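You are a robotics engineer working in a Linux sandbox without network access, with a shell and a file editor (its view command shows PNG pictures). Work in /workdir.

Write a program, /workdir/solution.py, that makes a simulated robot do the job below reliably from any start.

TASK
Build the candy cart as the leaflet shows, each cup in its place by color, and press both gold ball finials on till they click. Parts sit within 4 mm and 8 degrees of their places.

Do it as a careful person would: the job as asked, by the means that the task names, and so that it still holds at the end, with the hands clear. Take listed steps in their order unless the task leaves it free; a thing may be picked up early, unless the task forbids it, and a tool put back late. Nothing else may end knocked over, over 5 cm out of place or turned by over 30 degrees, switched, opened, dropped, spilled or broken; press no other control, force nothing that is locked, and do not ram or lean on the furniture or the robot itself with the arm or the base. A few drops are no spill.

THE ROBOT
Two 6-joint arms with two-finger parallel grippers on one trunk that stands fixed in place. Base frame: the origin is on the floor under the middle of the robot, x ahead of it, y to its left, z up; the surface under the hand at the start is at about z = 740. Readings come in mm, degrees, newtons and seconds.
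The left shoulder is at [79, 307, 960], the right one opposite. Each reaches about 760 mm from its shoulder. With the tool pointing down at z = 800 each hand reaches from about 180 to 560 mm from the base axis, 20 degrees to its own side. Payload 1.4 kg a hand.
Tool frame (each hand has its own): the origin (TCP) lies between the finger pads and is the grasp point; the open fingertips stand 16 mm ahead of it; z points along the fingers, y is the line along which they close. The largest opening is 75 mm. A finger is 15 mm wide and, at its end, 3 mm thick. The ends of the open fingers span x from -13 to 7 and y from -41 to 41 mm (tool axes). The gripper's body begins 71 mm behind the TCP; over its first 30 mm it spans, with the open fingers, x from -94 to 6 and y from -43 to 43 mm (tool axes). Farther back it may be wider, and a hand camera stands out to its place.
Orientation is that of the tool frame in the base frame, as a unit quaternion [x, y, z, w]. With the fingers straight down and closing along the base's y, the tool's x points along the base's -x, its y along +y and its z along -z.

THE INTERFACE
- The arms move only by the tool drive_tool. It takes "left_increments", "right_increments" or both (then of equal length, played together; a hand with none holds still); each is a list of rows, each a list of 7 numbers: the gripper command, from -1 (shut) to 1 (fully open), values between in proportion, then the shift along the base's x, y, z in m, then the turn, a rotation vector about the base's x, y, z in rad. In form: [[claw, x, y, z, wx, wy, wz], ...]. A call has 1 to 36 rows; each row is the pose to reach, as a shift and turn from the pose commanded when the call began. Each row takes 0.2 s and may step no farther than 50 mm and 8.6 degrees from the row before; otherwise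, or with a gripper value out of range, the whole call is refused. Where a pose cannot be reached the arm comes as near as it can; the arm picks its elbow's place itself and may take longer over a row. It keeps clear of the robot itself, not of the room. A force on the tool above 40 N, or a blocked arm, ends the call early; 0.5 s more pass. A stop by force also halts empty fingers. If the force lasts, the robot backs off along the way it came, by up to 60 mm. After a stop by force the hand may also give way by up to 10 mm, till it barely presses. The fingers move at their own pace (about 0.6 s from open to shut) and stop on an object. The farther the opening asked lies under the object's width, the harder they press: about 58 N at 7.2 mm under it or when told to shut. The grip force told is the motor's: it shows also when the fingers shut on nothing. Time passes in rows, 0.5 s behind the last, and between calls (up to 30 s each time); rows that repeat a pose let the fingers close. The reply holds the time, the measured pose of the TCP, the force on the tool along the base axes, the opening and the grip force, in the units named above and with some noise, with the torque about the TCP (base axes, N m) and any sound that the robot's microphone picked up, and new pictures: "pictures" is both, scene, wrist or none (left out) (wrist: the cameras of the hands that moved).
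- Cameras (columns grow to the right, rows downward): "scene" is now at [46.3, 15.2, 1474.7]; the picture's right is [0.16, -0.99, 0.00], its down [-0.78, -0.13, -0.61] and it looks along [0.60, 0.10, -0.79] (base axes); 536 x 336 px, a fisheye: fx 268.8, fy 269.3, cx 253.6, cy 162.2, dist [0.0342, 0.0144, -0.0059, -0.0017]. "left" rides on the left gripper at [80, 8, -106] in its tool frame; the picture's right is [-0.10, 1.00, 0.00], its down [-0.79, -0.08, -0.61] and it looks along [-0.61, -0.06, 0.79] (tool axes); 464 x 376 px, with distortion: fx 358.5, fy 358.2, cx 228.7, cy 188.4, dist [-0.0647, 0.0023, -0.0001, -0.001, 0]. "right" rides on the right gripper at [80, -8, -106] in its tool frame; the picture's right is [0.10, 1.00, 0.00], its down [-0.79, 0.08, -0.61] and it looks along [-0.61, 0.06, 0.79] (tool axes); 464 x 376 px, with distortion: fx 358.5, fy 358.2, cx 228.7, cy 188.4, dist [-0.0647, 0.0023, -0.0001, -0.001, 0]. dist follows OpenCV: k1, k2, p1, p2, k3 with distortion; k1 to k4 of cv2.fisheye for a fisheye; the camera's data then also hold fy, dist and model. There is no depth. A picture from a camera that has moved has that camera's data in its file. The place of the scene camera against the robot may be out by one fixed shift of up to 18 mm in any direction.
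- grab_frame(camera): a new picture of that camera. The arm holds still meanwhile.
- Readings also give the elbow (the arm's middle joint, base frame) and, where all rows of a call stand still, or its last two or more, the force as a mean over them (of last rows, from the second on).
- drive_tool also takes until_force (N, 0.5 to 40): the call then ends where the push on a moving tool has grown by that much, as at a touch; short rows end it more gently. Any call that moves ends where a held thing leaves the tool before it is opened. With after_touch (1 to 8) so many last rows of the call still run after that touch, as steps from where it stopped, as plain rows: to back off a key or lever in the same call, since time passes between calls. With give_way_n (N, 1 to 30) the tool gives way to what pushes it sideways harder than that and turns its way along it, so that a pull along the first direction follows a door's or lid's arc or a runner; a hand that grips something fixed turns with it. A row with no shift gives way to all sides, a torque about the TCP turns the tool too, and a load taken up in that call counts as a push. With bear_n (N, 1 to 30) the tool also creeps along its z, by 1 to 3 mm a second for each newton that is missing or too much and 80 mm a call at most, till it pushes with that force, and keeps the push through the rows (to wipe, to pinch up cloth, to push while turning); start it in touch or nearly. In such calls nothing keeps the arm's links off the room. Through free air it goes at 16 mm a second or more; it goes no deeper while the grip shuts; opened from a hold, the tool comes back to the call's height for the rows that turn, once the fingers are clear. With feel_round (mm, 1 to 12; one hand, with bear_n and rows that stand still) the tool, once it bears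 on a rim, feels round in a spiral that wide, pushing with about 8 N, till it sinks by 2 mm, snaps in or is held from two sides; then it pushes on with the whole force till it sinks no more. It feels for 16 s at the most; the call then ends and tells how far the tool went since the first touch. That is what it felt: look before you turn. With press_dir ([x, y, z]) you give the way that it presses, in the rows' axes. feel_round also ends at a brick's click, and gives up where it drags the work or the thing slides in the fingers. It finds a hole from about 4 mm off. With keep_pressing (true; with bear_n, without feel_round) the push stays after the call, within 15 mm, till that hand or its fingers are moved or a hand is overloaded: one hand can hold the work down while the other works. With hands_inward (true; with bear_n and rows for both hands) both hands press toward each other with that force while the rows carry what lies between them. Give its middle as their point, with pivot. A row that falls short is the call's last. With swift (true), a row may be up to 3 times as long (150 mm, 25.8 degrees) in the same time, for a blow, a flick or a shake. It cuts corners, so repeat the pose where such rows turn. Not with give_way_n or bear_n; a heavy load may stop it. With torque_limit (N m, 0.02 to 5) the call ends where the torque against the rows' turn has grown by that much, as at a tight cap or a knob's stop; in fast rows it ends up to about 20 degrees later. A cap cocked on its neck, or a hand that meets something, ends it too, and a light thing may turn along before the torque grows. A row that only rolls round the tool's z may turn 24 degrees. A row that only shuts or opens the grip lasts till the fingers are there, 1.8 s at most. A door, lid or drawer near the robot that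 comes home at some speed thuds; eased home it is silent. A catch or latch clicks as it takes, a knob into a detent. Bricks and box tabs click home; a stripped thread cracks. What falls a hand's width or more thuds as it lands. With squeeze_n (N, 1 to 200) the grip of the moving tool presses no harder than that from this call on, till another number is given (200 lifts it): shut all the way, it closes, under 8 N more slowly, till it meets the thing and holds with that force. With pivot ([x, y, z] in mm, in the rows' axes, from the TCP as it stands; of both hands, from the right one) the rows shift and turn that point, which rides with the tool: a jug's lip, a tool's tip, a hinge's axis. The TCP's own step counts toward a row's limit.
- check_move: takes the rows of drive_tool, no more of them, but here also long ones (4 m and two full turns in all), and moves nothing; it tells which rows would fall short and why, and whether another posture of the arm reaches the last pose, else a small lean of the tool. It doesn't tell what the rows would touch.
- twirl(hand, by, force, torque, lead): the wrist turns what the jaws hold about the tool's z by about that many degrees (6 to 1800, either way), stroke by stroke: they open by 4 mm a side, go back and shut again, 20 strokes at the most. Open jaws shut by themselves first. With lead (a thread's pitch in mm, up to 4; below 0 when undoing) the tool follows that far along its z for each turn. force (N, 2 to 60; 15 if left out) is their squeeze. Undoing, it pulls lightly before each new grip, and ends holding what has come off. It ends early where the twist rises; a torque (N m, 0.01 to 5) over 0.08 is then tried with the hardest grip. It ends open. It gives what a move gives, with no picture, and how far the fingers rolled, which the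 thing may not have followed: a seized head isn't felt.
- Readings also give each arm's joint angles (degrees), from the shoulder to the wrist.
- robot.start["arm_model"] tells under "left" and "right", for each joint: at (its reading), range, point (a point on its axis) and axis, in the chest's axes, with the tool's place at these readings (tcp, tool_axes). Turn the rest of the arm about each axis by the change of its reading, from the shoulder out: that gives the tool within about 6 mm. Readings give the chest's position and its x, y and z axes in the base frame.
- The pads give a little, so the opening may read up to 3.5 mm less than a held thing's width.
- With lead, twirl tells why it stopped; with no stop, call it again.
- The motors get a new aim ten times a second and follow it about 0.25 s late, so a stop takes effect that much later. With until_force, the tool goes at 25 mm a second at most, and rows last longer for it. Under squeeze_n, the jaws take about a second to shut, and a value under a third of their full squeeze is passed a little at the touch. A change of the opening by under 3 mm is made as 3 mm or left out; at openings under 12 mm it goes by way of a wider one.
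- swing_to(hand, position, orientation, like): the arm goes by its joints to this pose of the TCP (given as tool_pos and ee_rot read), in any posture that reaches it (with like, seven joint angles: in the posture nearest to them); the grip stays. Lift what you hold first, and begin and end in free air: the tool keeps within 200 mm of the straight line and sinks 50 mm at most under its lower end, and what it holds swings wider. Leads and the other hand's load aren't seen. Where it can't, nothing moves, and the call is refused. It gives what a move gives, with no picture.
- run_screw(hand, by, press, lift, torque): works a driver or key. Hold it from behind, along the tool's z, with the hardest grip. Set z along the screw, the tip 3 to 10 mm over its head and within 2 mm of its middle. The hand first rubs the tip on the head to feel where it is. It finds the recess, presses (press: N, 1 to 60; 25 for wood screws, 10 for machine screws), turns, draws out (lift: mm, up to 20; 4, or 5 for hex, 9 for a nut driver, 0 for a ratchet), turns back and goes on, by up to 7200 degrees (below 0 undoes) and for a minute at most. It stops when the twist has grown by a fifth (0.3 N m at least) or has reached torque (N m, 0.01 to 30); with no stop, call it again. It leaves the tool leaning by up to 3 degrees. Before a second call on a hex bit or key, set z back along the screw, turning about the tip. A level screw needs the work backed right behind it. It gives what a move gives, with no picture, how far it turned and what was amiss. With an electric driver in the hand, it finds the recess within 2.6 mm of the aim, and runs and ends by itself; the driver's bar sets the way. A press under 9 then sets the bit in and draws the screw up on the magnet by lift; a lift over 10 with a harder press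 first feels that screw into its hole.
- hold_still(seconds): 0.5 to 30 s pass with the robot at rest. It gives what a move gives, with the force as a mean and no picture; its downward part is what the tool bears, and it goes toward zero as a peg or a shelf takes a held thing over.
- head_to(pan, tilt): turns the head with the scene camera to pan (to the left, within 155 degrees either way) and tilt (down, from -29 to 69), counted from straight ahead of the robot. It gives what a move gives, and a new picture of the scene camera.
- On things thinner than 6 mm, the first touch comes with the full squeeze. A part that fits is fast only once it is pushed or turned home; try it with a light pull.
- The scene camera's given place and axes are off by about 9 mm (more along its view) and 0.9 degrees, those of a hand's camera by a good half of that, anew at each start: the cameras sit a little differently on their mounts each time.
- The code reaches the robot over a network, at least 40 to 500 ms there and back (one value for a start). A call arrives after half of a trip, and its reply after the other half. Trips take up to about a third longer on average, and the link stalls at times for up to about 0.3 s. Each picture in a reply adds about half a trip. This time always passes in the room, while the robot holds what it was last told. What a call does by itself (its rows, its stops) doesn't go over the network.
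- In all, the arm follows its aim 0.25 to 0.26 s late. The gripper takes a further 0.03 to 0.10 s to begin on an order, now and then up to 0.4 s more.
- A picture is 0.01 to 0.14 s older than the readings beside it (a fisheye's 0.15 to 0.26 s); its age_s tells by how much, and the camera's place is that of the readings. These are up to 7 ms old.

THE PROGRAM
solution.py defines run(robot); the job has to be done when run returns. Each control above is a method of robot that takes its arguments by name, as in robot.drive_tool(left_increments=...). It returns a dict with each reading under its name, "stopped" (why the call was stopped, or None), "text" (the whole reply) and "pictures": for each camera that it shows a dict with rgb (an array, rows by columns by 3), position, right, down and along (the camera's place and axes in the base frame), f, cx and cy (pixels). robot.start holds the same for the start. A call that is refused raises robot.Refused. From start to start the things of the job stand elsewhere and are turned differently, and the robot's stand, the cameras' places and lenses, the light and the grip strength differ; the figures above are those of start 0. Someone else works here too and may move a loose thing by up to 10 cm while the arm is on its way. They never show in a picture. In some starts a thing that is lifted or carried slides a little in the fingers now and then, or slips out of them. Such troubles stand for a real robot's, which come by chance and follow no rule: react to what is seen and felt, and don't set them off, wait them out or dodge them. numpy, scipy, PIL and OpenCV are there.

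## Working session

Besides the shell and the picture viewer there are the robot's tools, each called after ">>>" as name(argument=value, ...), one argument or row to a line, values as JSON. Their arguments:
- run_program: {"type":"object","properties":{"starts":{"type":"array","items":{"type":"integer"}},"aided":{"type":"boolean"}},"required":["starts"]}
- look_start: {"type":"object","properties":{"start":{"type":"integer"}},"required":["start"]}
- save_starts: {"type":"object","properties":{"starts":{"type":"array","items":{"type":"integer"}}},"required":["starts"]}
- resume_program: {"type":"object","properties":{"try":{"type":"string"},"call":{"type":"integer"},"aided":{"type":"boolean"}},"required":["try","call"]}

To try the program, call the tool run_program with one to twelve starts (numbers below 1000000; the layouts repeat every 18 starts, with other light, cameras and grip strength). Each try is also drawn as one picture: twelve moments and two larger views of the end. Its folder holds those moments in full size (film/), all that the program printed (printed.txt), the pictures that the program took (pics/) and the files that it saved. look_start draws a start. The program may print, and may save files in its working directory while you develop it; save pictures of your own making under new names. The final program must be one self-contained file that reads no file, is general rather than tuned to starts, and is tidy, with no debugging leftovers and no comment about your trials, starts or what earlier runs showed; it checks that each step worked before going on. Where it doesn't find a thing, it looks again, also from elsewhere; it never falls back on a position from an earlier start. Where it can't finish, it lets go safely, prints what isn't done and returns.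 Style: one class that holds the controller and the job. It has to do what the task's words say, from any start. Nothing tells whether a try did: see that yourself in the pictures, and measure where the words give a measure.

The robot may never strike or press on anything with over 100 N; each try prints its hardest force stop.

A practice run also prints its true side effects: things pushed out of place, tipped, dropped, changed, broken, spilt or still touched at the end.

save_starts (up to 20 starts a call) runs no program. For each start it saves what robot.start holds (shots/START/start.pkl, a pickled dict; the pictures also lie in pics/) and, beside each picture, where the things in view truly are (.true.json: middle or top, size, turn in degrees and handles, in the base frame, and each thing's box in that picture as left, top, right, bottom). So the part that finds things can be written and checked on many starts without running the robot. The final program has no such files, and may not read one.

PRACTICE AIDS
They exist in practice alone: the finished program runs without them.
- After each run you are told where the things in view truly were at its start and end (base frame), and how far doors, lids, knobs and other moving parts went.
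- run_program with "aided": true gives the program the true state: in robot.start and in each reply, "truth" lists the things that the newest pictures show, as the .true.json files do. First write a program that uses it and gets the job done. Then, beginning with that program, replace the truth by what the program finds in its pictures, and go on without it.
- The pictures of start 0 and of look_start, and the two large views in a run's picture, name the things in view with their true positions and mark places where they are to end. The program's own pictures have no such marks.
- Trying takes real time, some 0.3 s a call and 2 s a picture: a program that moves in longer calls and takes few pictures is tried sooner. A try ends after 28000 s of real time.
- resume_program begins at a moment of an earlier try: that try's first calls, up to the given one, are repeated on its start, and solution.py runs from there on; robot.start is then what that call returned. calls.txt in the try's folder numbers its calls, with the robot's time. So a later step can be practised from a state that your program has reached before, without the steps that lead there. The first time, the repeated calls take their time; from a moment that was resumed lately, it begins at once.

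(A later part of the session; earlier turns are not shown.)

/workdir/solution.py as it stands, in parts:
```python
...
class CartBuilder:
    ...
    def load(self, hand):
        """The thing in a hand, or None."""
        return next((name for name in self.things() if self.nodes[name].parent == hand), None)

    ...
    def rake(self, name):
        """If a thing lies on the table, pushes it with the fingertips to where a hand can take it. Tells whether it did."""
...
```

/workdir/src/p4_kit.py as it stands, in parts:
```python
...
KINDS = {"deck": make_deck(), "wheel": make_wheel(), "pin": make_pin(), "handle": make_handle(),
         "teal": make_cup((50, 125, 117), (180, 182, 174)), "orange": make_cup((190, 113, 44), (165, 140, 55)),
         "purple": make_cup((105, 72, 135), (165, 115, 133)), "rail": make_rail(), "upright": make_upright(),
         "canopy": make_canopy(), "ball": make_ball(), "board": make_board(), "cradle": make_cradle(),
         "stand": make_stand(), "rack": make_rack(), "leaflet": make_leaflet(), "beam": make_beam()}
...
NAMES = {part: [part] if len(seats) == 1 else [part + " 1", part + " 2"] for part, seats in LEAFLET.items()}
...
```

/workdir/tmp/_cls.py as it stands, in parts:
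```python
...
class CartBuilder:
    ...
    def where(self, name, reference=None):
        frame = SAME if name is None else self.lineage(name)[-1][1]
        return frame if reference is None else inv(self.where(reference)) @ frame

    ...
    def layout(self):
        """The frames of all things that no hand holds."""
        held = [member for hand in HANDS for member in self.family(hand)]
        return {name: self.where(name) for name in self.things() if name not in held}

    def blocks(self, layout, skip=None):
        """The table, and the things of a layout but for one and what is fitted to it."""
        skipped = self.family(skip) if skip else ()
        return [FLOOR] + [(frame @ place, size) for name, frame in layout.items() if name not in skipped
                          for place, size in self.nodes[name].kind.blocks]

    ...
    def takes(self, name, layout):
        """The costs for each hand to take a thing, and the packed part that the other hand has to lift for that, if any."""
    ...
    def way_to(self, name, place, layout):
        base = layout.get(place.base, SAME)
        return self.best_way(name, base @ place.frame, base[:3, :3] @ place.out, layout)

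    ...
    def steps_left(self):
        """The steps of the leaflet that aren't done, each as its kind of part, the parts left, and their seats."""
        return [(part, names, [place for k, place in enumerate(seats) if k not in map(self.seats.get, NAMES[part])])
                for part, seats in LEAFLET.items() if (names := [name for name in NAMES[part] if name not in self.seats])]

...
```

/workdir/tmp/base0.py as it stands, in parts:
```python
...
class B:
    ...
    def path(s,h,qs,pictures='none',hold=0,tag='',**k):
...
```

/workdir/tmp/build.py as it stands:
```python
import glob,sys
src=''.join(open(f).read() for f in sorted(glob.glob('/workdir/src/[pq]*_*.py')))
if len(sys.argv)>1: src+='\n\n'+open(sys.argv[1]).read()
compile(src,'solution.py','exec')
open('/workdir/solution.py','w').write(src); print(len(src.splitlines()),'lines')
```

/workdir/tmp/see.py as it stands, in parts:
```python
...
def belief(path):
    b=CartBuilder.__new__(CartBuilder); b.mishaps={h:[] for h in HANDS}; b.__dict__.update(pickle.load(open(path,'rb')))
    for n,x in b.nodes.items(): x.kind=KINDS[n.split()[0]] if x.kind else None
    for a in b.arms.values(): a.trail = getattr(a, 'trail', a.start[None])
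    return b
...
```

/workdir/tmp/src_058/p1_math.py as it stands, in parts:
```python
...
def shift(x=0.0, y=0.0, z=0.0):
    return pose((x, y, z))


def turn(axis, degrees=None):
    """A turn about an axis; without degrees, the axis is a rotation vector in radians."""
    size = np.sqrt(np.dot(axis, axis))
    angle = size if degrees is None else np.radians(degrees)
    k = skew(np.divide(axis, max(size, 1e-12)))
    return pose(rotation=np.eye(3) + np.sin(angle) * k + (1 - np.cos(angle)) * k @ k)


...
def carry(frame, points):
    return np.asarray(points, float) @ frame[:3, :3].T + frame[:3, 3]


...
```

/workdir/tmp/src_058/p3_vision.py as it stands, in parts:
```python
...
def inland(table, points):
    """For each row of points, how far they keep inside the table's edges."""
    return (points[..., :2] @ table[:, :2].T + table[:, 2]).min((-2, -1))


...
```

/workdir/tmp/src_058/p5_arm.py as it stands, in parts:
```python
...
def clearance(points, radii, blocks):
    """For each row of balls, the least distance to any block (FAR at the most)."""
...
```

>>> run_program(
  starts=[142,107,113,109],
)

```text
start 142: the program ran to its end; ended at 127 s after 48 calls; force stops 0; side effects: none; picture: runs/059_start142/film.png
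truly, at the start (base frame, mm): plywood cart deck middle [565.0, 97.0, 784.0], turned -15.0 degrees; pink cart wheel middle [395.0, 407.0, 791.0], turned -90.0 degrees; gold axle pin middle [502.0, -251.0, 754.0], turned -38.0 degrees; white scalloped rail middle [455.0, 355.0, 765.0], turned -90.0 degrees; white cart upright middle [580.0, 400.0, 817.0], turned -90.0 degrees; pink cart wheel middle [395.0, 303.0, 791.0], turned -90.0 degrees; gold axle pin middle [353.0, -163.0, 754.0], turned 65.0 degrees; white scalloped rail middle [515.0, 355.0, 765.0], turned -90.0 degrees; white cart upright middle [580.0, 310.0, 817.0], turned -90.0 degrees; teal candy cup middle [516.0, -168.0, 757.0], turned -87.0 degrees; orange candy cup middle [431.0, -391.0, 757.0], turned 105.0 degrees; purple candy cup middle [449.0, -137.0, 757.0], turned 69.0 degrees; striped canopy middle [612.0, -176.0, 759.0], turned 94.0 degrees; candy chalkboard middle [385.0, -187.0, 784.0], turned -90.0 degrees; cart handle middle [375.0, 120.0, 761.0], turned 0.0 degrees; gold ball finial middle [337.0, -248.0, 751.0], turned -102.0 degrees
truly, at the end (base frame, mm): plywood cart deck middle [404.0, 3.0, 784.0], turned 0.0 degrees; white scalloped rail middle [455.0, 355.0, 765.0], turned -90.0 degrees; pink cart wheel middle [395.0, 303.0, 791.0], turned -90.0 degrees; white cart upright middle [580.0, 310.0, 817.0], turned -90.0 degrees; teal candy cup middle [516.0, -168.0, 757.0], turned -87.0 degrees; orange candy cup middle [431.0, -391.0, 757.0], turned 105.0 degrees; purple candy cup middle [449.0, -137.0, 757.0], turned 69.0 degrees; striped canopy middle [612.0, -176.0, 759.0], turned 94.0 degrees; candy chalkboard middle [385.0, -187.0, 784.0], turned -90.0 degrees; cart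 handle middle [375.0, 120.0, 761.0], turned 0.0 degrees; gold ball finial middle [337.0, -248.0, 751.0], turned -102.0 degrees; gold ball finial middle [350.0, -432.0, 751.0], turned -158.0 degrees; white bearing disc middle [385.0, -645.0, 744.0], turned -90.0 degrees; leaflet middle [851.0, 109.0, 873.0], turned -94.0 degrees; rainbow wheel middle [540.0, -565.0, 754.0], turned -70.0 degrees

start 107: the program ran to its end; ended at 110 s after 49 calls; force stops 0; side effects: none; picture: runs/059_start107/film.png
truly, at the start (base frame, mm): plywood cart deck middle [375.0, 72.0, 784.0], turned 84.0 degrees; pink cart wheel middle [245.0, 357.0, 791.0], turned -90.0 degrees; gold axle pin middle [367.0, -258.0, 754.0], turned -11.0 degrees; white scalloped rail middle [305.0, 305.0, 765.0], turned -90.0 degrees; white cart upright middle [430.0, 350.0, 817.0], turned -90.0 degrees; pink cart wheel middle [245.0, 253.0, 791.0], turned -90.0 degrees; gold axle pin middle [243.0, -63.0, 754.0], turned -58.0 degrees; white scalloped rail middle [365.0, 305.0, 765.0], turned -90.0 degrees; white cart upright middle [430.0, 260.0, 817.0], turned -90.0 degrees; teal candy cup middle [311.0, -261.0, 757.0], turned 49.0 degrees; orange candy cup middle [353.0, -432.0, 757.0], turned 71.0 degrees; purple candy cup middle [350.0, -174.0, 757.0], turned -58.0 degrees; striped canopy middle [486.0, -278.0, 759.0], turned -99.0 degrees; candy chalkboard middle [235.0, -237.0, 784.0], turned -90.0 degrees; cart handle middle [225.0, 70.0, 761.0], turned 0.0 degrees; gold ball finial middle [279.0, -334.0, 751.0], turned -168.0 degrees
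truly, at the end (base frame, mm): plywood cart deck middle [391.0, -7.0, 784.0], turned 165.0 degrees; pink cart wheel middle [245.0, 253.0, 791.0], turned -90.0 degrees; teal candy cup middle [311.0, -261.0, 757.0], turned 49.0 degrees; orange candy cup middle [353.0, -432.0, 757.0], turned 71.0 degrees; purple candy cup middle [350.0, -174.0, 757.0], turned -58.0 degrees; striped canopy middle [486.0, -278.0, 759.0], turned -99.0 degrees; candy chalkboard middle [235.0, -237.0, 784.0], turned -90.0 degrees; cart handle middle [225.0, 70.0, 761.0], turned 0.0 degrees; gold ball finial middle [279.0, -334.0, 751.0], turned -168.0 degrees; gold ball finial middle [228.0, -387.0, 751.0], turned -57.0 degrees; white bearing disc middle [235.0, -695.0, 744.0], turned -90.0 degrees; rainbow wheel middle [390.0, -615.0, 754.0], turned -70.0 degrees; leaflet middle [705.0, 75.0, 873.0], turned -95.0 degrees

start 113: the program ran to its end; ended at 110 s after 47 calls; force stops 0; side effects: none; picture: runs/059_start113/film.png
truly, at the start (base frame, mm): plywood cart deck middle [514.0, 76.0, 784.0], turned 95.0 degrees; pink cart wheel middle [345.0, 357.0, 791.0], turned -90.0 degrees; gold axle pin middle [443.0, -410.0, 754.0], turned -1.0 degrees; white scalloped rail middle [405.0, 305.0, 765.0], turned -90.0 degrees; white cart upright middle [530.0, 350.0, 817.0], turned -90.0 degrees; pink cart wheel middle [345.0, 253.0, 791.0], turned -90.0 degrees; gold axle pin middle [439.0, -108.0, 754.0], turned 94.0 degrees; white scalloped rail middle [465.0, 305.0, 765.0], turned -90.0 degrees; teal candy cup middle [400.0, -207.0, 757.0], turned 79.0 degrees; orange candy cup middle [451.0, -287.0, 757.0], turned 16.0 degrees; purple candy cup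 middle [491.0, -194.0, 757.0], turned 1.0 degrees; striped canopy middle [590.0, -282.0, 759.0], turned 90.0 degrees; candy chalkboard middle [335.0, -237.0, 784.0], turned -90.0 degrees; cart handle middle [325.0, 70.0, 761.0], turned 0.0 degrees; gold ball finial middle [302.0, -321.0, 751.0], turned -78.0 degrees; gold ball finial middle [301.0, -470.0, 751.0], turned 46.0 degrees
truly, at the end (base frame, mm): plywood cart deck middle [483.0, 4.0, 784.0], turned 135.0 degrees; gold axle pin middle [443.0, -410.0, 754.0], turned -1.0 degrees; white scalloped rail middle [405.0, 305.0, 765.0], turned -90.0 degrees; pink cart wheel middle [345.0, 253.0, 791.0], turned -90.0 degrees; gold axle pin middle [439.0, -108.0, 754.0], turned 94.0 degrees; white scalloped rail middle [465.0, 305.0, 765.0], turned -90.0 degrees; teal candy cup middle [400.0, -207.0, 757.0], turned 79.0 degrees; orange candy cup middle [451.0, -287.0, 757.0], turned 16.0 degrees; purple candy cup middle [491.0, -194.0, 757.0], turned 1.0 degrees; striped canopy middle [590.0, -282.0, 759.0], turned 90.0 degrees; candy chalkboard middle [335.0, -237.0, 784.0], turned -90.0 degrees; cart handle middle [325.0, 70.0, 761.0], turned 0.0 degrees; gold ball finial middle [302.0, -321.0, 751.0], turned -78.0 degrees; gold ball finial middle [301.0, -470.0, 751.0], turned 46.0 degrees; leaflet middle [770.0, -29.0, 873.0], turned -94.0 degrees; white bearing disc middle [335.0, -695.0, 744.0], turned -90.0 degrees

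start 109: the program ran to its end; ended at 126 s after 48 calls; force stops 0; side effects: none; picture: runs/059_start109/film.png
truly, at the start (base frame, mm): plywood cart deck middle [393.0, 106.0, 784.0], turned -91.0 degrees; pink cart wheel middle [295.0, 407.0, 791.0], turned -90.0 degrees; white scalloped rail middle [355.0, 355.0, 765.0], turned -90.0 degrees; white cart upright middle [480.0, 400.0, 817.0], turned -90.0 degrees; pink cart wheel middle [295.0, 303.0, 791.0], turned -90.0 degrees; gold axle pin middle [277.0, -374.0, 754.0], turned -107.0 degrees; white scalloped rail middle [415.0, 355.0, 765.0], turned -90.0 degrees; white cart upright middle [480.0, 310.0, 817.0], turned -90.0 degrees; teal candy cup middle [454.0, -96.0, 757.0], turned 171.0 degrees; orange candy cup middle [345.0, -407.0, 757.0], turned -4.0 degrees; purple candy cup middle [385.0, -152.0, 757.0], turned 66.0 degrees; striped canopy middle [489.0, -258.0, 759.0], turned -90.0 degrees; candy chalkboard middle [285.0, -187.0, 784.0], turned -90.0 degrees; cart handle middle [275.0, 120.0, 761.0], turned 0.0 degrees; gold ball finial middle [264.0, -280.0, 751.0], turned 135.0 degrees; gold ball finial middle [390.0, -308.0, 751.0], turned 133.0 degrees
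truly, at the end (base frame, mm): plywood cart deck middle [411.0, -2.0, 784.0], turned -180.0 degrees; pink cart wheel middle [295.0, 407.0, 791.0], turned -90.0 degrees; gold axle pin middle [229.0, 13.0, 754.0], turned 73.0 degrees; white scalloped rail middle [355.0, 355.0, 765.0], turned -90.0 degrees; white cart upright middle [480.0, 400.0, 817.0], turned -90.0 degrees; pink cart wheel middle [295.0, 303.0, 791.0], turned -90.0 degrees; white scalloped rail middle [415.0, 355.0, 765.0], turned -90.0 degrees; white cart upright middle [480.0, 310.0, 817.0], turned -90.0 degrees; teal candy cup middle [454.0, -96.0, 757.0], turned 171.0 degrees; purple candy cup middle [385.0, -152.0, 757.0], turned 66.0 degrees; striped canopy middle [489.0, -258.0, 759.0], turned -90.0 degrees; candy chalkboard middle [285.0, -187.0, 784.0], turned -90.0 degrees; cart handle middle [275.0, 120.0, 761.0], turned 0.0 degrees; gold ball finial middle [264.0, -280.0, 751.0], turned 135.0 degrees; gold ball finial middle [390.0, -308.0, 751.0], turned 133.0 degrees; leaflet middle [719.0, -11.0, 873.0], turned -99.0 degrees
```

```bash
cd /workdir; for r in runs/059_*; do echo $r; grep -v "  find" $r/dbg.txt | cut -c1-170; cat $r/printed.txt; done
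```

```text
runs/059_start107
[0] == step survey t=0
[30]   site (array([370.,   0.]), 165) 117s
[30]  take deck left #43 w29.6 cost 5.8 tilt 10 at [344.6 101.1 817.1]
[33]  look l deck:0.82/853/11/4.6
[35]  look l deck:0.80/899/4/1.0
[42]  look l deck:0.81/863/9/0.9 deck:0.80/868/2/0.9
[42]   held 29.8 [-1.  -0.1 -0.2  0.2  0.1  0.5]
[44]  look l deck:0.82/874/2/0.9 deck:0.83/867/1/0.9
[49]  look l deck:0.85/885/2/1.7
[49] ** put deck l None x0 [-0.4 -0.8 -0.   0. ]
[49] == step wheel t=110
[49] == end t=110
[49] ** real 372 cpu 194
runs/059_start109
[0] == step survey t=0
[30]   site (array([390.,   0.]), 180) 56s
[30]  take deck right #32 w29.6 cost 5.9 tilt 20 at [359.4  81.5 816.7]
[33]  look r deck:0.81/748/16/4.4
[37]  look r deck:0.80/774/8/0.9
[41]  look r deck:0.78/772/44/4.0 deck:0.78/766/4/3.9
[41]   held 28.9 [ 0.2 -0.1  1.  -1.4  0.2  1.7]
[43]  look r deck:0.80/764/1/1.2 deck:0.81/764/0/1.2 canopy:0.43/32/1/2.1
[48]  look r deck:0.83/779/1/2.6
[48] ** put deck r None x0 [-2.  -0.3 -0.   0.2]
[48] == step wheel t=125
[48] == end t=125
[48] ** real 324 cpu 134
runs/059_start113
[0] == step survey t=0
[30]   site (array([470.,  20.]), 135) 37s
[30]  take deck left #44 w29.6 cost 6.0 tilt 20 at [478.4  99.2 816.7]
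[33]  look l deck:0.81/815/9/4.0
[35]  look l deck:0.80/840/1/0.3
[40]  look l deck:0.83/810/10/1.9 deck:0.83/812/3/1.9 canopy:0.30/26/2/2.9
[40]   held 30.0 [-1.6 -0.1  1.1 -0.1 -0.2  0.2]
[42]  look l deck:0.81/818/1/0.5 deck:0.81/813/0/0.6
[47]  look l deck:0.84/841/1/1.6
[47] ** put deck l None x0 [-1.9  0.9 -0.   0.1]
[47] == step wheel t=110
[47] == end t=110
[47] ** real 288 cpu 112
runs/059_start142
[0] == step survey t=0
[30]   site (array([430.,   0.]), 0) 12s
[30]  take deck left #39 w29.6 cost 6.0 tilt 30 at [591.5 124.4 816.1]
[33]  look l deck:0.77/718/12/4.9
[35]  look l deck:0.76/750/37/2.2
[41]  look l deck:0.75/724/5/1.3 deck:0.74/724/0/1.3
[41]   held 28.7 [ 0.9  0.1  1.8 -0.5 -0.  -0.1]
[43]  look l deck:0.76/721/0/0.4 deck:0.76/722/0/0.4
[48]  look l deck:0.82/769/3/2.6
[48] ** put deck l None x0 [-1.4  2.2 -0.   0.2]
[48] == step wheel t=126
[48] == end t=126
[48] ** real 249 cpu 79
```

```bash
cd /workdir/tmp; export OMP_NUM_THREADS=1; cat > mc3.py <<'E'
from see import *
import re,multiprocessing as mp
CK={}
for d in sorted(glob.glob('/workdir/runs/04[5-8]_start*')):
    if os.path.exists(d+'/ck0.pkl'):
        k=int(d.split('start')[1])%18; CK[k]={}
        for n,part in re.findall(r'\[(\d+)\] == step (\w+)',open(d+'/dbg.txt').read()): CK[k].setdefault(part,f'{d}/ck{n}.pkl')
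def job(k):
    rng=np.random.default_rng(k); res=[]
    for part in ('pin','teal','orange','purple','canopy','ball'):
        if part not in CK[k]: continue
        b=belief(CK[k][part]); b.troubles=1
        if b.ways: continue
        for name in NAMES[part]:
            if name in b.seats or name in b.lost or b.nodes[name].parent: continue
            home=b.where(name); n=0; tries=0; bad=[]; det=0
            place=next(s for p,_,s in b.steps_left() if p==part)[0]
            while n<10 and tries<300:
                tries+=1; a=rng.uniform(0,2*np.pi); r=rng.uniform(40,100)
                f=shift(r*np.cos(a),r*np.sin(a))@home@turn(Z,rng.uniform(-10,10))
                hull=carry(f,KINDS[part].hull)
                if clearance(hull[None],0,b.blocks(b.layout(),name)[1:])[0]<8 or inland(b.table,hull[None])[0]<5: continue
                n+=1; b.nodes[name].frame=f; b.nodes[name].kind=KINDS[part]
                if np.isfinite(b.way_to(name,place,b.layout()).cost): continue
                det+=1
                if not any(np.isfinite(c).any() for c in b.takes(name,b.layout())[0].values()):
                    b.nodes[name].kind=KINDS[part].awkward
                    aw=any(np.isfinite(c).any() for c in b.takes(name,b.layout())[0].values())
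                    bad.append((np.round(f[:2,3]).astype(int).tolist(),'awk' if aw else 'NONE'))
                    res.append((k,name,f,aw))
            b.nodes[name].frame=home; b.nodes[name].kind=KINDS[part]
            if det: print(k,name,np.round(home[:2,3]),n,'detour',det,bad,flush=True)
    return res
if __name__=='__main__':
    with mp.Pool(2) as p: R=p.map(job,sorted(CK),1)
    pickle.dump(sum(R,[]),open('mc3.pkl','wb'))
E
time python3 mc3.py
```

```text
0 pin 1 [ 195. -235.] 10 detour 2 []
1 pin 2 [ 278. -374.] 10 detour 9 []
1 teal [456. -95.] 10 detour 3 [([458, -9], 'NONE'), ([512, -93], 'NONE'), ([506, -71], 'NONE')]
0 teal [ 411. -195.] 10 detour 1 [([460, -153], 'NONE')]
1 canopy [ 490. -257.] 10 detour 2 [([478, -185], 'NONE'), ([480, -184], 'NONE')]
0 canopy [ 574. -254.] 10 detour 1 [([487, -235], 'NONE')]
2 pin 1 [489.   3.] 10 detour 3 [([449, -58], 'NONE'), ([473, -40], 'NONE')]
2 teal [ 428. -161.] 10 detour 1 [([465, -109], 'NONE')]
3 canopy [ 559. -175.] 10 detour 1 [([472, -132], 'NONE')]
4 pin 1 [367. 124.] 10 detour 3 [([433, 162], 'NONE'), ([392, 171], 'NONE'), ([458, 149], 'NONE')]
4 pin 2 [600. -44.] 10 detour 3 []
6 pin 1 [ 568. -153.] 10 detour 1 []
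5 pin 1 [ 440. -108.] 10 detour 6 []
5 pin 2 [ 445. -410.] 10 detour 10 []
6 purple [ 417. -131.] 10 detour 1 [([428, -39], 'NONE')]
5 canopy [ 591. -283.] 10 detour 3 [([542, -208], 'NONE'), ([585, -208], 'NONE'), ([554, -217], 'NONE')]
7 pin 1 [ 452. -129.] 10 detour 3 [([493, -64], 'awk'), ([481, -52], 'NONE')]
7 pin 2 [ 482. -111.] 10 detour 2 [([500, -32], 'NONE')]
8 purple [ 554. -118.] 10 detour 1 [([561, -75], 'NONE')]
8 canopy [ 685. -287.] 10 detour 3 [([747, -259], 'NONE'), ([733, -265], 'NONE'), ([716, -217], 'NONE')]
7 canopy [ 606. -247.] 10 detour 3 [([537, -194], 'NONE'), ([627, -203], 'NONE'), ([612, -179], 'NONE')]
9 pin 1 [ 520. -215.] 10 detour 8 []
9 pin 2 [ 637. -118.] 10 detour 10 [([673, -100], 'NONE'), ([682, -102], 'NONE'), ([654, -34], 'NONE'), ([688, -113], 'NONE'), ([626, -30], 'NONE')]
10 pin 1 [317.   1.] 10 detour 1 []
9 canopy [ 601. -275.] 10 detour 1 [([654, -208], 'NONE')]
10 pin 2 [523.   9.] 10 detour 5 [([512, 76], 'NONE'), ([499, 85], 'NONE')]
12 pin 1 [ 447. -234.] 10 detour 5 []
11 purple [387. -98.] 10 detour 1 [([384, -6], 'NONE')]
12 pin 2 [ 330. -340.] 10 detour 7 []
13 pin 1 [540.  -8.] 10 detour 1 []
13 pin 2 [ 252. -285.] 10 detour 3 []
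13 ball 1 [ 265. -250.] 10 detour 1 []
14 pin 2 [ 309. -199.] 10 detour 10 [([387, -159], 'NONE'), ([335, -164], 'NONE'), ([317, -140], 'NONE'), ([370, -190], 'NONE')]
15 pin 1 [415.  28.] 10 detour 4 [([487, 49], 'NONE')]
15 pin 2 [428. 159.] 10 detour 2 [([478, 105], 'NONE'), ([467, 67], 'NONE')]
15 canopy [ 655. -200.] 10 detour 3 [([626, -146], 'NONE'), ([680, -133], 'NONE'), ([697, -159], 'NONE')]
15 ball 2 [ 354. -188.] 10 detour 1 []
17 pin 1 [242. -62.] 10 detour 4 [([329, -12], 'NONE'), ([185, 19], 'NONE'), ([249, 17], 'NONE'), ([311, 3], 'NONE')]
real	2m8.940s
user	3m48.426s
sys	0m9.915s
```

```bash
cd /workdir/tmp; export OMP_NUM_THREADS=1; echo '{}' > cfg.json; python3 build.py; python3 tidy.py; cp ../solution.py final_060.py; cat > mc4.py <<'E'
from mc3 import *
class Got(Exception): pass
for k,name,f,aw in pickle.load(open('mc3.pkl','rb')):
    part=name.split()[0]; b=belief(CK[k][part]); b.nodes[name].frame=f; out=[]
    def stop(*a): raise Got
    b.make_room=stop
    hull=carry(f,KINDS[part].hull); cl=clearance(hull[None],0,b.blocks(b.layout(),name)[1:])[0]
    for tr in (1,3):
        b.troubles=tr; b.nodes[name].kind=KINDS[part].awkward
        ok=any(np.isfinite(c).any() for c in b.takes(name,b.layout())[0].values())
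        try: r=False if ok else b.rake(name)
        except Got: r=True
        out.append('take' if ok else 'rake' if r else 'STUCK')
    print(k,name,np.round(f[:2,3]),'clear',round(cl),out,flush=True)
E
nohup python3 mc4.py > mc4.out 2>&1 &
```

```text
2337 lines
unused ['__init__']
attrs never read []
classes ['CartBuilder']
long []
io ['.load(hand)', '.load(hand):']
comments ['# A face is (outlines, colour): the first outline runs anticlockwise, the others are holes', "# A body is (mesh, frame), with the frame given in the camera's axes.", 'cup.mesh.patches[-1] = cup.mesh.patches[-2]  # the candy has no sharp edge against the wal', 'cup.mesh.colours[1:33] *= 2  # the wall stands out from what lies in the shade of the hand']
```

>>> run_program(
  starts=[143,144,145],
)

```text
start 143: the program ran to its end; ended at 1553 s after 719 calls; force stops 0; side effects: none; picture: runs/060_start143/film.png
truly, at the start (base frame, mm): plywood cart deck middle [375.0, 72.0, 784.0], turned 84.0 degrees; pink cart wheel middle [245.0, 357.0, 791.0], turned -90.0 degrees; gold axle pin middle [367.0, -258.0, 754.0], turned -11.0 degrees; white scalloped rail middle [305.0, 305.0, 765.0], turned -90.0 degrees; white cart upright middle [430.0, 350.0, 817.0], turned -90.0 degrees; pink cart wheel middle [245.0, 253.0, 791.0], turned -90.0 degrees; gold axle pin middle [243.0, -63.0, 754.0], turned -58.0 degrees; white scalloped rail middle [365.0, 305.0, 765.0], turned -90.0 degrees; white cart upright middle [430.0, 260.0, 817.0], turned -90.0 degrees; teal candy cup middle [311.0, -261.0, 757.0], turned 49.0 degrees; orange candy cup middle [353.0, -432.0, 757.0], turned 71.0 degrees; purple candy cup middle [350.0, -174.0, 757.0], turned -58.0 degrees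; striped canopy middle [486.0, -278.0, 759.0], turned -99.0 degrees; candy chalkboard middle [235.0, -237.0, 784.0], turned -90.0 degrees; cart handle middle [225.0, 70.0, 761.0], turned 0.0 degrees; gold ball finial middle [279.0, -334.0, 751.0], turned -168.0 degrees
truly, at the end (base frame, mm): plywood cart deck middle [392.0, -12.0, 784.0], turned 164.0 degrees; pink cart wheel middle [357.0, 58.0, 786.0], turned 164.0 degrees; white scalloped rail middle [381.0, 32.0, 812.0], turned -16.0 degrees; white cart upright middle [279.0, 21.0, 864.0], turned 74.0 degrees; pink cart wheel middle [326.0, -52.0, 786.0], turned 165.0 degrees; white scalloped rail middle [360.0, -43.0, 812.0], turned 164.0 degrees; white cart upright middle [462.0, -31.0, 864.0], turned -106.0 degrees; teal candy cup middle [422.0, -19.0, 817.0], turned 92.0 degrees; orange candy cup middle [369.0, -5.0, 817.0], turned 41.0 degrees; purple candy cup middle [317.0, 9.0, 817.0], turned -40.0 degrees; striped canopy middle [370.0, -5.0, 920.0], turned 164.0 degrees; candy chalkboard middle [370.0, -5.0, 965.0], turned -16.0 degrees; cart handle middle [505.0, -43.0, 818.0], turned -16.0 degrees; gold ball finial middle [462.0, -31.0, 935.0], turned 145.0 degrees; gold ball finial middle [279.0, 21.0, 935.0], turned 90.0 degrees; white bearing disc middle [235.0, -695.0, 744.0], turned -90.0 degrees
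the deck isn't where it was
The cart is built.

start 144: the program ran to its end; ended at 1130 s after 497 calls; force stops 0; side effects: none; picture: runs/060_start144/film.png
truly, at the start (base frame, mm): plywood cart deck middle [369.0, 17.0, 784.0], turned -103.0 degrees; pink cart wheel middle [245.0, 357.0, 791.0], turned -90.0 degrees; white scalloped rail middle [305.0, 305.0, 765.0], turned -90.0 degrees; white cart upright middle [430.0, 350.0, 817.0], turned -90.0 degrees; pink cart wheel middle [245.0, 253.0, 791.0], turned -90.0 degrees; white scalloped rail middle [365.0, 305.0, 765.0], turned -90.0 degrees; white cart upright middle [430.0, 260.0, 817.0], turned -90.0 degrees; teal candy cup middle [408.0, -195.0, 757.0], turned -49.0 degrees; orange candy cup middle [380.0, -367.0, 757.0], turned -97.0 degrees; purple candy cup middle [329.0, -220.0, 757.0], turned 15.0 degrees; striped canopy middle [573.0, -253.0, 759.0], turned -75.0 degrees; candy chalkboard middle [235.0, -237.0, 784.0], turned -90.0 degrees; cart handle middle [225.0, 70.0, 761.0], turned 0.0 degrees; gold ball finial middle [246.0, -349.0, 751.0], turned -81.0 degrees; gold ball finial middle [269.0, -411.0, 751.0], turned -25.0 degrees; leaflet middle [620.0, 122.0, 873.0], turned -86.0 degrees
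truly, at the end (base frame, mm): plywood cart deck middle [387.0, -38.0, 784.0], turned 153.0 degrees; pink cart wheel middle [366.0, 37.0, 786.0], turned 153.0 degrees; gold axle pin middle [190.0, -219.0, 746.0], turned 134.0 degrees; white scalloped rail middle [305.0, 305.0, 765.0], turned -90.0 degrees; white cart upright middle [430.0, 350.0, 817.0], turned -90.0 degrees; pink cart wheel middle [314.0, -65.0, 786.0], turned 153.0 degrees; white scalloped rail middle [365.0, 305.0, 765.0], turned -90.0 degrees; white cart upright middle [430.0, 260.0, 817.0], turned -90.0 degrees; teal candy cup middle [408.0, -195.0, 757.0], turned -49.0 degrees; orange candy cup middle [380.0, -367.0, 757.0], turned -97.0 degrees; purple candy cup middle [329.0, -220.0, 757.0], turned 15.0 degrees; striped canopy middle [573.0, -253.0, 759.0], turned -75.0 degrees; candy chalkboard middle [235.0, -236.0, 784.0], turned -90.0 degrees; cart handle middle [225.0, 70.0, 761.0], turned 0.0 degrees; gold ball finial middle [246.0, -349.0, 751.0], turned -81.0 degrees; gold ball finial middle [269.0, -411.0, 751.0], turned -25.0 degrees
the pin 2 won't go in
no arm can fit the pin 2 from where it was
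no arm can fit the pin 2 from where it was
no arm can fit the pin 2 from where it was
no arm can fit the pin 2 from where it was
no arm can fit the pin 2 from where it was
Not fitted: pin 2, handle, teal, orange, purple, rail 1, rail 2, upright 1, upright 2, canopy, ball 1, ball 2, board

start 145: the program ran to its end; ended at 1034 s after 593 calls; force stops 0; side effects: none; picture: runs/060_start145/film.png
truly, at the start (base frame, mm): plywood cart deck middle [393.0, 106.0, 784.0], turned -91.0 degrees; pink cart wheel middle [295.0, 407.0, 791.0], turned -90.0 degrees; white scalloped rail middle [355.0, 355.0, 765.0], turned -90.0 degrees; white cart upright middle [480.0, 400.0, 817.0], turned -90.0 degrees; pink cart wheel middle [295.0, 303.0, 791.0], turned -90.0 degrees; gold axle pin middle [277.0, -374.0, 754.0], turned -107.0 degrees; white scalloped rail middle [415.0, 355.0, 765.0], turned -90.0 degrees; white cart upright middle [480.0, 310.0, 817.0], turned -90.0 degrees; teal candy cup middle [454.0, -96.0, 757.0], turned 171.0 degrees; orange candy cup middle [345.0, -407.0, 757.0], turned -4.0 degrees; purple candy cup middle [385.0, -152.0, 757.0], turned 66.0 degrees; striped canopy middle [489.0, -258.0, 759.0], turned -90.0 degrees; candy chalkboard middle [285.0, -187.0, 784.0], turned -90.0 degrees; cart handle middle [275.0, 120.0, 761.0], turned 0.0 degrees; gold ball finial middle [264.0, -280.0, 751.0], turned 135.0 degrees; gold ball finial middle [390.0, -308.0, 751.0], turned 133.0 degrees
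truly, at the end (base frame, mm): plywood cart deck middle [446.0, 30.0, 784.0], turned 151.0 degrees; pink cart wheel middle [372.0, 6.0, 786.0], turned 151.0 degrees; gold axle pin middle [437.0, 119.0, 794.0], turned -151.0 degrees; white scalloped rail middle [445.0, 75.0, 812.0], turned 150.0 degrees; white cart upright middle [509.0, -6.0, 864.0], turned -119.0 degrees; pink cart wheel middle [428.0, 105.0, 786.0], turned -29.0 degrees; white scalloped rail middle [407.0, 7.0, 812.0], turned 151.0 degrees; white cart upright middle [343.0, 88.0, 864.0], turned -119.0 degrees; teal candy cup middle [473.0, 15.0, 817.0], turned 153.0 degrees; orange candy cup middle [427.0, 41.0, 817.0], turned -62.0 degrees; purple candy cup middle [380.0, 67.0, 817.0], turned 157.0 degrees; striped canopy middle [426.0, 41.0, 920.0], turned -29.0 degrees; candy chalkboard middle [427.0, 41.0, 965.0], turned -29.0 degrees; cart handle middle [548.0, -29.0, 818.0], turned -29.0 degrees; gold ball finial middle [343.0, 88.0, 935.0], turned 106.0 degrees; gold ball finial middle [509.0, -6.0, 935.0], turned 148.0 degrees
The cart is built.
```

```bash
cd /workdir/tmp; cat mc4.out; cat pm.py; cat cams.py; ls ../runs/060_start144/pics | wc -l
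```

```text
0 teal [ 460. -153.] clear 17 ['rake', 'take']
0 canopy [ 487. -235.] clear 31 ['rake', 'take']
1 teal [458.  -9.] clear 13 ['STUCK', 'STUCK']
1 teal [512. -93.] clear 26 ['rake', 'take']
1 teal [506. -71.] clear 12 ['STUCK', 'take']
1 canopy [ 478. -185.] clear 24 ['rake', 'take']
1 canopy [ 480. -184.] clear 22 ['rake', 'take']
2 pin 1 [449. -58.] clear 9 ['STUCK', 'STUCK']
2 pin 1 [473. -40.] clear 27 ['STUCK', 'STUCK']
2 teal [ 465. -109.] clear 12 ['rake', 'rake']
3 canopy [ 472. -132.] clear 12 ['rake', 'take']
4 pin 1 [433. 162.] clear 11 ['STUCK', 'STUCK']
4 pin 1 [392. 171.] clear 10 ['STUCK', 'STUCK']
4 pin 1 [458. 149.] clear 26 ['STUCK', 'STUCK']
5 canopy [ 542. -208.] clear 16 ['rake', 'take']
5 canopy [ 585. -208.] clear 26 ['rake', 'take']
5 canopy [ 554. -217.] clear 28 ['rake', 'take']
6 purple [428. -39.] clear 10 ['rake', 'take']
7 pin 1 [493. -64.] clear 21 ['take', 'take']
7 pin 1 [481. -52.] clear 25 ['STUCK', 'STUCK']
7 pin 2 [500. -32.] clear 27 ['STUCK', 'STUCK']
7 canopy [ 537. -194.] clear 9 ['rake', 'take']
7 canopy [ 627. -203.] clear 32 ['rake', 'take']
7 canopy [ 612. -179.] clear 11 ['rake', 'take']
8 purple [561. -75.] clear 23 ['rake', 'take']
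8 canopy [ 747. -259.] clear 60 ['STUCK', 'STUCK']
8 canopy [ 733. -265.] clear 60 ['rake', 'rake']
8 canopy [ 716. -217.] clear 45 ['rake', 'rake']
9 pin 2 [ 673. -100.] clear 60 ['STUCK', 'STUCK']
9 pin 2 [ 682. -102.] clear 60 ['STUCK', 'STUCK']
9 pin 2 [654. -34.] clear 27 ['STUCK', 'STUCK']
9 pin 2 [ 688. -113.] clear 60 ['STUCK', 'STUCK']
9 pin 2 [626. -30.] clear 18 ['STUCK', 'STUCK']
9 canopy [ 654. -208.] clear 19 ['rake', 'take']
10 pin 2 [512.  76.] clear 15 ['STUCK', 'STUCK']
10 pin 2 [499.  85.] clear 22 ['STUCK', 'STUCK']
11 purple [384.  -6.] clear 15 ['STUCK', 'STUCK']
14 pin 2 [ 387. -159.] clear 14 ['STUCK', 'STUCK']
14 pin 2 [ 335. -164.] clear 14 ['STUCK', 'take']
14 pin 2 [ 317. -140.] clear 14 ['STUCK', 'STUCK']
14 pin 2 [ 370. -190.] clear 12 ['rake', 'rake']
15 pin 1 [487.  49.] clear 9 ['STUCK', 'STUCK']
15 pin 2 [478. 105.] clear 10 ['STUCK', 'STUCK']
15 pin 2 [467.  67.] clear 18 ['STUCK', 'STUCK']
15 canopy [ 626. -146.] clear 11 ['rake', 'take']
15 canopy [ 680. -133.] clear 15 ['rake', 'take']
15 canopy [ 697. -159.] clear 28 ['rake', 'take']
17 pin 1 [329. -12.] clear 9 ['STUCK', 'STUCK']
17 pin 1 [185.  19.] clear 25 ['STUCK', 'STUCK']
17 pin 1 [249.  17.] clear 9 ['STUCK', 'STUCK']
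17 pin 1 [311.   3.] clear 17 ['STUCK', 'STUCK']
"""pm.py RUNDIR t0 t1 [step] : contact sheet of pictures by robot time"""
import sys,glob,cv2,numpy as np,json,os
d='/workdir/runs/'+sys.argv[1]; t0,t1=map(float,sys.argv[2:4]); step=int(sys.argv[4]) if len(sys.argv)>4 else 1
calls=[l.split() for l in open(d+'/calls.txt')]; g=[(int(c[0]),float(c[1])) for c in calls if c[3] in('grab_frame','head_to')]
fs=sorted((f for f in glob.glob(d+'/pics/*.png') if not os.path.basename(f).startswith('000')),key=lambda f:int(os.path.basename(f).split('_')[0]))
print(len(g),len(fs))
sel=[(c,t,f) for (c,t),f in zip(g,fs) if t0<=t<=t1][::step]
ims=[]
W,H=(310,251) if len(sel)>9 else (464,376); cols=5 if len(sel)>9 else 3
for c,t,f in sel[:25]:
    im=cv2.imread(f); im=im if 'scene' in f else np.ascontiguousarray(im[::-1,::-1]); im=cv2.resize(im,(W,H),interpolation=cv2.INTER_AREA); cv2.putText(im,f'{os.path.basename(f)[:-4]} c{c} t{t:.0f}',(4,14),0,0.45,(0,255,255),1); ims.append(im)
while len(ims)%cols: ims.append(ims[0]*0)
cv2.imwrite('/tmp/see.png',np.vstack([np.hstack(ims[i:i+cols]) for i in range(0,len(ims),cols)]))
import sys,glob,json,os,numpy as np
from scipy.spatial.transform import Rotation
np.set_printoptions(precision=2,suppress=True)
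d='/workdir/runs/'+sys.argv[1]; t0,t1=map(float,sys.argv[2:4])
calls=[l.split() for l in open(d+'/calls.txt')]; g=[(int(c[0]),float(c[1])) for c in calls if c[3] in('grab_frame','head_to')]
fs=sorted((f for f in glob.glob(d+'/pics/*.json') if not os.path.basename(f).startswith('000')),key=lambda f:int(os.path.basename(f).split('_')[0]))
for (c,t),f in zip(g,fs):
    if t0<=t<=t1 and 'scene' not in f:
        j=json.load(open(f)); s=1 if 'left' in f else -1
        C=np.array([[-0.10*s,1,0],[-0.79,-0.08*s,-0.61],[-0.61,-0.06*s,0.79]]).T; R=np.array([j['right'],j['down'],j['along']]).T@np.linalg.inv(C)
        print(os.path.basename(f),c,t,'cam',np.array(j['position']),'tcp',(np.array(j['position'])-R@[80,8*s,-106]).round(0),'z',R[:,2],'x',R[:,0])
258
```

View /workdir/runs/060_start144/film.png

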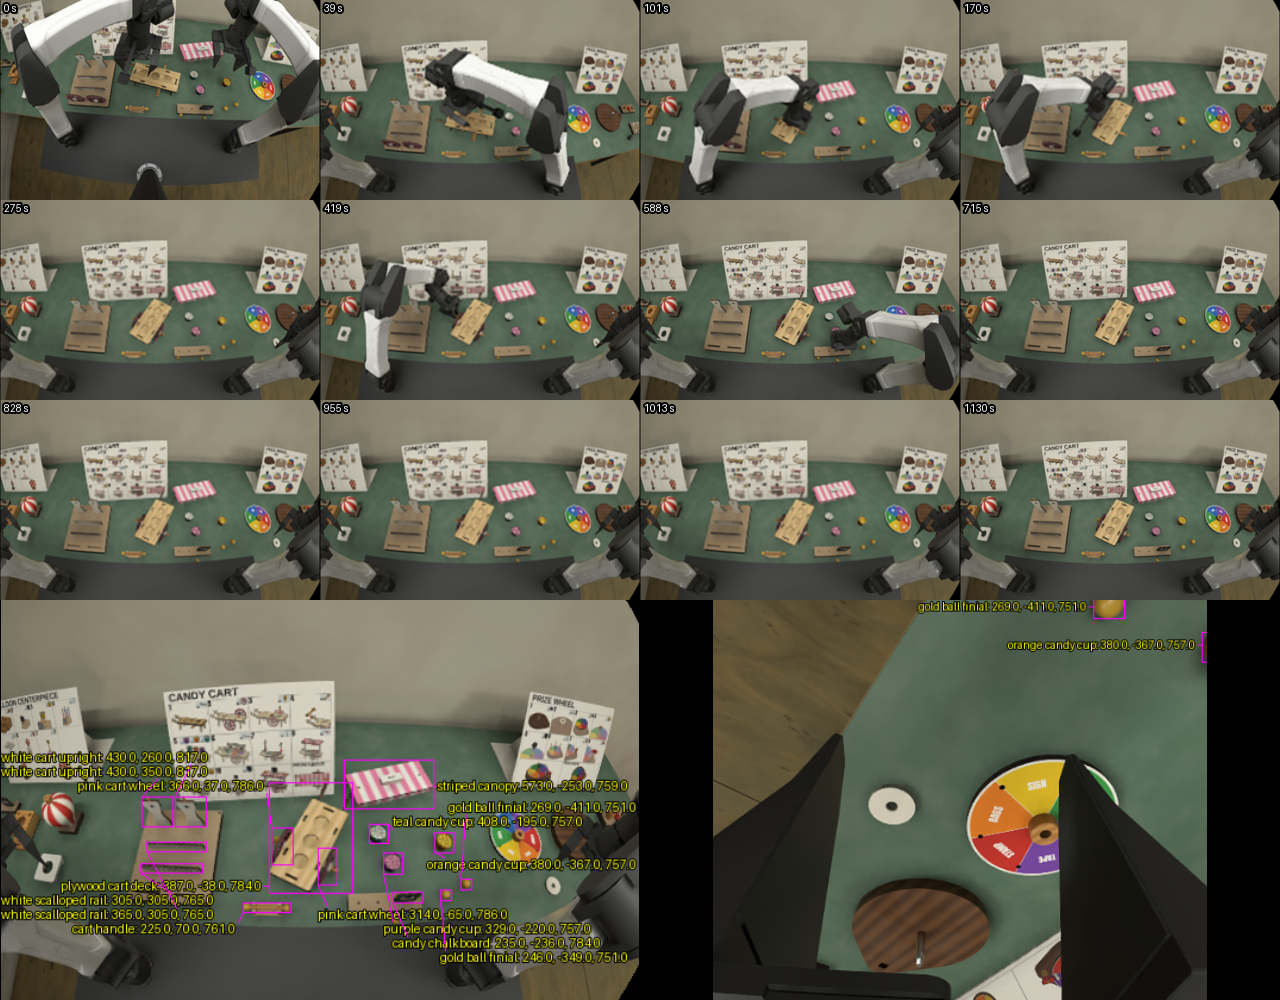

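```bash
cd /workdir/tmp; python3 cams.py 060_start144 270 720 | cut -c1-150; python3 pm.py 060_start144 270 560 2
```

```text
174_left.json 146 288.4 cam [ 325.8 -147.3  791.2] tcp [ 212. -216.  793.] z [-0.69 -0.43 -0.59] x [ 0.46  0.37 -0.8 ]
179_left.json 150 291.9 cam [ 326.7 -147.5  788. ] tcp [ 213. -216.  790.] z [-0.69 -0.43 -0.59] x [ 0.46  0.37 -0.8 ]
191_left.json 161 305.8 cam [ 310.6 -157.9  783.5] tcp [ 195. -224.  786.] z [-0.7  -0.41 -0.59] x [ 0.46  0.37 -0.8 ]
193_left.json 163 312.9 cam [454.5 190.  829. ] tcp [387.  75. 829.] z [-0.38 -0.7  -0.6 ] x [ 0.26  0.54 -0.79]
195_left.json 165 314.9 cam [456.1 185.7 817.1] tcp [388.  71. 818.] z [-0.39 -0.7  -0.6 ] x [ 0.25  0.54 -0.8 ]
204_left.json 173 322.6 cam [453.1 186.2 813.9] tcp [386.  71. 816.] z [-0.39 -0.71 -0.59] x [ 0.23  0.54 -0.81]
215_left.json 184 334.6 cam [450.1 186.2 818.6] tcp [383.  71. 820.] z [-0.39 -0.71 -0.59] x [ 0.23  0.54 -0.8 ]
221_left.json 189 339.7 cam [448.  185.6 815.2] tcp [382.  70. 818.] z [-0.4  -0.71 -0.59] x [ 0.21  0.55 -0.81]
228_left.json 196 353.4 cam [448.8 185.3 815.8] tcp [383.  70. 818.] z [-0.39 -0.71 -0.59] x [ 0.22  0.55 -0.8 ]
230_left.json 198 355.1 cam [448.9 184.2 815.8] tcp [383.  69. 818.] z [-0.39 -0.71 -0.59] x [ 0.23  0.55 -0.8 ]
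238_left.json 205 361.9 cam [448.8 183.5 816. ] tcp [382.  69. 820.] z [-0.39 -0.72 -0.58] x [ 0.23  0.53 -0.81]
250_left.json 216 379.6 cam [446.7 184.5 816.9] tcp [380.  69. 819.] z [-0.39 -0.71 -0.59] x [ 0.22  0.55 -0.8 ]
257_left.json 223 393.3 cam [449.  183.3 816.2] tcp [383.  68. 818.] z [-0.38 -0.71 -0.59] x [ 0.23  0.54 -0.8 ]
263_left.json 228 398.1 cam [447.5 182.6 815.9] tcp [381.  67. 819.] z [-0.39 -0.71 -0.59] x [ 0.22  0.54 -0.81]
273_left.json 238 414.6 cam [449.3 182.2 818. ] tcp [383.  67. 819.] z [-0.38 -0.71 -0.6 ] x [ 0.23  0.55 -0.8 ]
282_left.json 246 422.3 cam [446.5 182.7 817.2] tcp [381.  67. 820.] z [-0.39 -0.71 -0.59] x [ 0.21  0.55 -0.8 ]
290_left.json 254 431.1 cam [445.8 182.1 818.6] tcp [380.  67. 820.] z [-0.39 -0.71 -0.59] x [ 0.22  0.55 -0.8 ]
292_left.json 256 433.0 cam [445.9 181.  818.7] tcp [380.  65. 819.] z [-0.38 -0.71 -0.6 ] x [ 0.23  0.55 -0.8 ]
304_left.json 267 450.4 cam [446.1 183.6 816.5] tcp [380.  68. 815.] z [-0.38 -0.7  -0.61] x [ 0.23  0.57 -0.79]
311_left.json 274 457.2 cam [446.6 180.7 818. ] tcp [380.  66. 818.] z [-0.39 -0.7  -0.6 ] x [ 0.23  0.56 -0.79]
319_left.json 281 470.8 cam [447.2 179.9 817. ] tcp [382.  64. 817.] z [-0.37 -0.71 -0.6 ] x [ 0.23  0.55 -0.79]
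325_left.json 287 476.5 cam [443.9 179.9 816.4] tcp [378.  64. 818.] z [-0.38 -0.71 -0.59] x [ 0.22  0.55 -0.8 ]
333_left.json 295 491.1 cam [443.4 181.1 818.2] tcp [379.  65. 818.] z [-0.37 -0.71 -0.6 ] x [ 0.22  0.56 -0.79]
335_left.json 297 493.0 cam [444.7 179.3 818.3] tcp [381.  63. 818.] z [-0.36 -0.71 -0.61] x [ 0.23  0.56 -0.79]
341_left.json 302 497.6 cam [442.5 179.4 816.5] tcp [378.  63. 817.] z [-0.37 -0.71 -0.6 ] x [ 0.22  0.56 -0.8 ]
350_left.json 311 513.3 cam [441.2 179.5 816.7] tcp [377.  63. 817.] z [-0.37 -0.71 -0.6 ] x [ 0.22  0.56 -0.79]
359_left.json 319 527.8 cam [442.7 177.4 817.2] tcp [379.  61. 817.] z [-0.37 -0.71 -0.6 ] x [ 0.22  0.56 -0.79]
364_left.json 324 532.7 cam [442.1 176.5 817.1] tcp [378.  60. 817.] z [-0.37 -0.71 -0.6 ] x [ 0.22  0.56 -0.8 ]
376_left.json 335 559.5 cam [ 283.9 -135.6  789.3] tcp [ 188. -228.  787.] z [-0.57 -0.54 -0.61] x [ 0.37  0.5  -0.78]
381_left.json 340 566.9 cam [ 299.6 -123.7  781.2] tcp [ 204. -216.  781.] z [-0.58 -0.55 -0.6 ] x [ 0.35  0.49 -0.79]
385_right.json 344 587.6 cam [ 249.7 -329.   905.2] tcp [ 238. -231.  815.] z [ 0.01  0.19 -0.98] x [ 0.05 -0.98 -0.18]
388_right.json 347 590.9 cam [ 247.  -327.3  899.3] tcp [ 235. -231.  808.] z [-0.    0.17 -0.99] x [ 0.05 -0.98 -0.17]
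397_right.json 356 600.8 cam [ 248.1 -326.   888.1] tcp [ 236. -230.  797.] z [-0.    0.17 -0.99] x [ 0.05 -0.98 -0.17]
401_right.json 360 607.6 cam [ 250.  -332.9  934. ] tcp [ 238. -237.  842.] z [-0.    0.17 -0.99] x [ 0.06 -0.98 -0.17]
408_right.json 367 622.9 cam [ 119.7 -123.  1053.2] tcp [ 172. -185.  947.] z [ 0.01  0.   -1.  ] x [-0.55  0.83 -0.  ]
410_right.json 369 625.4 cam [ 240.4 -136.  1006.9] tcp [ 231. -209.  896.] z [-0.28  0.04 -0.96] x [-0.16  0.98  0.08]
412_right.json 371 634.4 cam [ 229.5 -341.8 1005.7] tcp [ 218. -260.  902.] z [-0.27  0.04 -0.96] x [-0.3  -0.95  0.05]
419_left.json 377 659.9 cam [ 168.7 -121.8  924.5] tcp [ 212. -128.  799.] z [-0.31 -0.05 -0.95] x [-0.94 -0.09  0.31]
421_left.json 379 661.3 cam [ 167.3 -122.8  918.8] tcp [ 210. -128.  793.] z [-0.31 -0.05 -0.95] x [-0.94 -0.1   0.31]
426_left.json 384 668.7 cam [ 162.1 -123.9  927.9] tcp [ 204. -128.  802.] z [-0.32 -0.04 -0.95] x [-0.94 -0.09  0.32]
428_left.json 386 675.4 cam [361.   18.4 970.9] tcp [380.  52. 843.] z [-0.15 -0.32 -0.94] x [-0.34 -0.87  0.35]
430_left.json 388 677.3 cam [360.   19.1 960.2] tcp [381.  54. 833.] z [-0.14 -0.3  -0.95] x [-0.34 -0.88  0.33]
439_left.json 397 686.6 cam [358.5  20.  959.4] tcp [379.  55. 833.] z [-0.13 -0.3  -0.95] x [-0.34 -0.88  0.33]
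447_left.json 404 700.0 cam [358.3  19.2 944.2] tcp [380.  55. 818.] z [-0.13 -0.3  -0.95] x [-0.34 -0.88  0.32]
451_left.json 408 704.9 cam [360.9  22.8 967. ] tcp [382.  59. 841.] z [-0.13 -0.3  -0.95] x [-0.34 -0.88  0.32]
126 126
```

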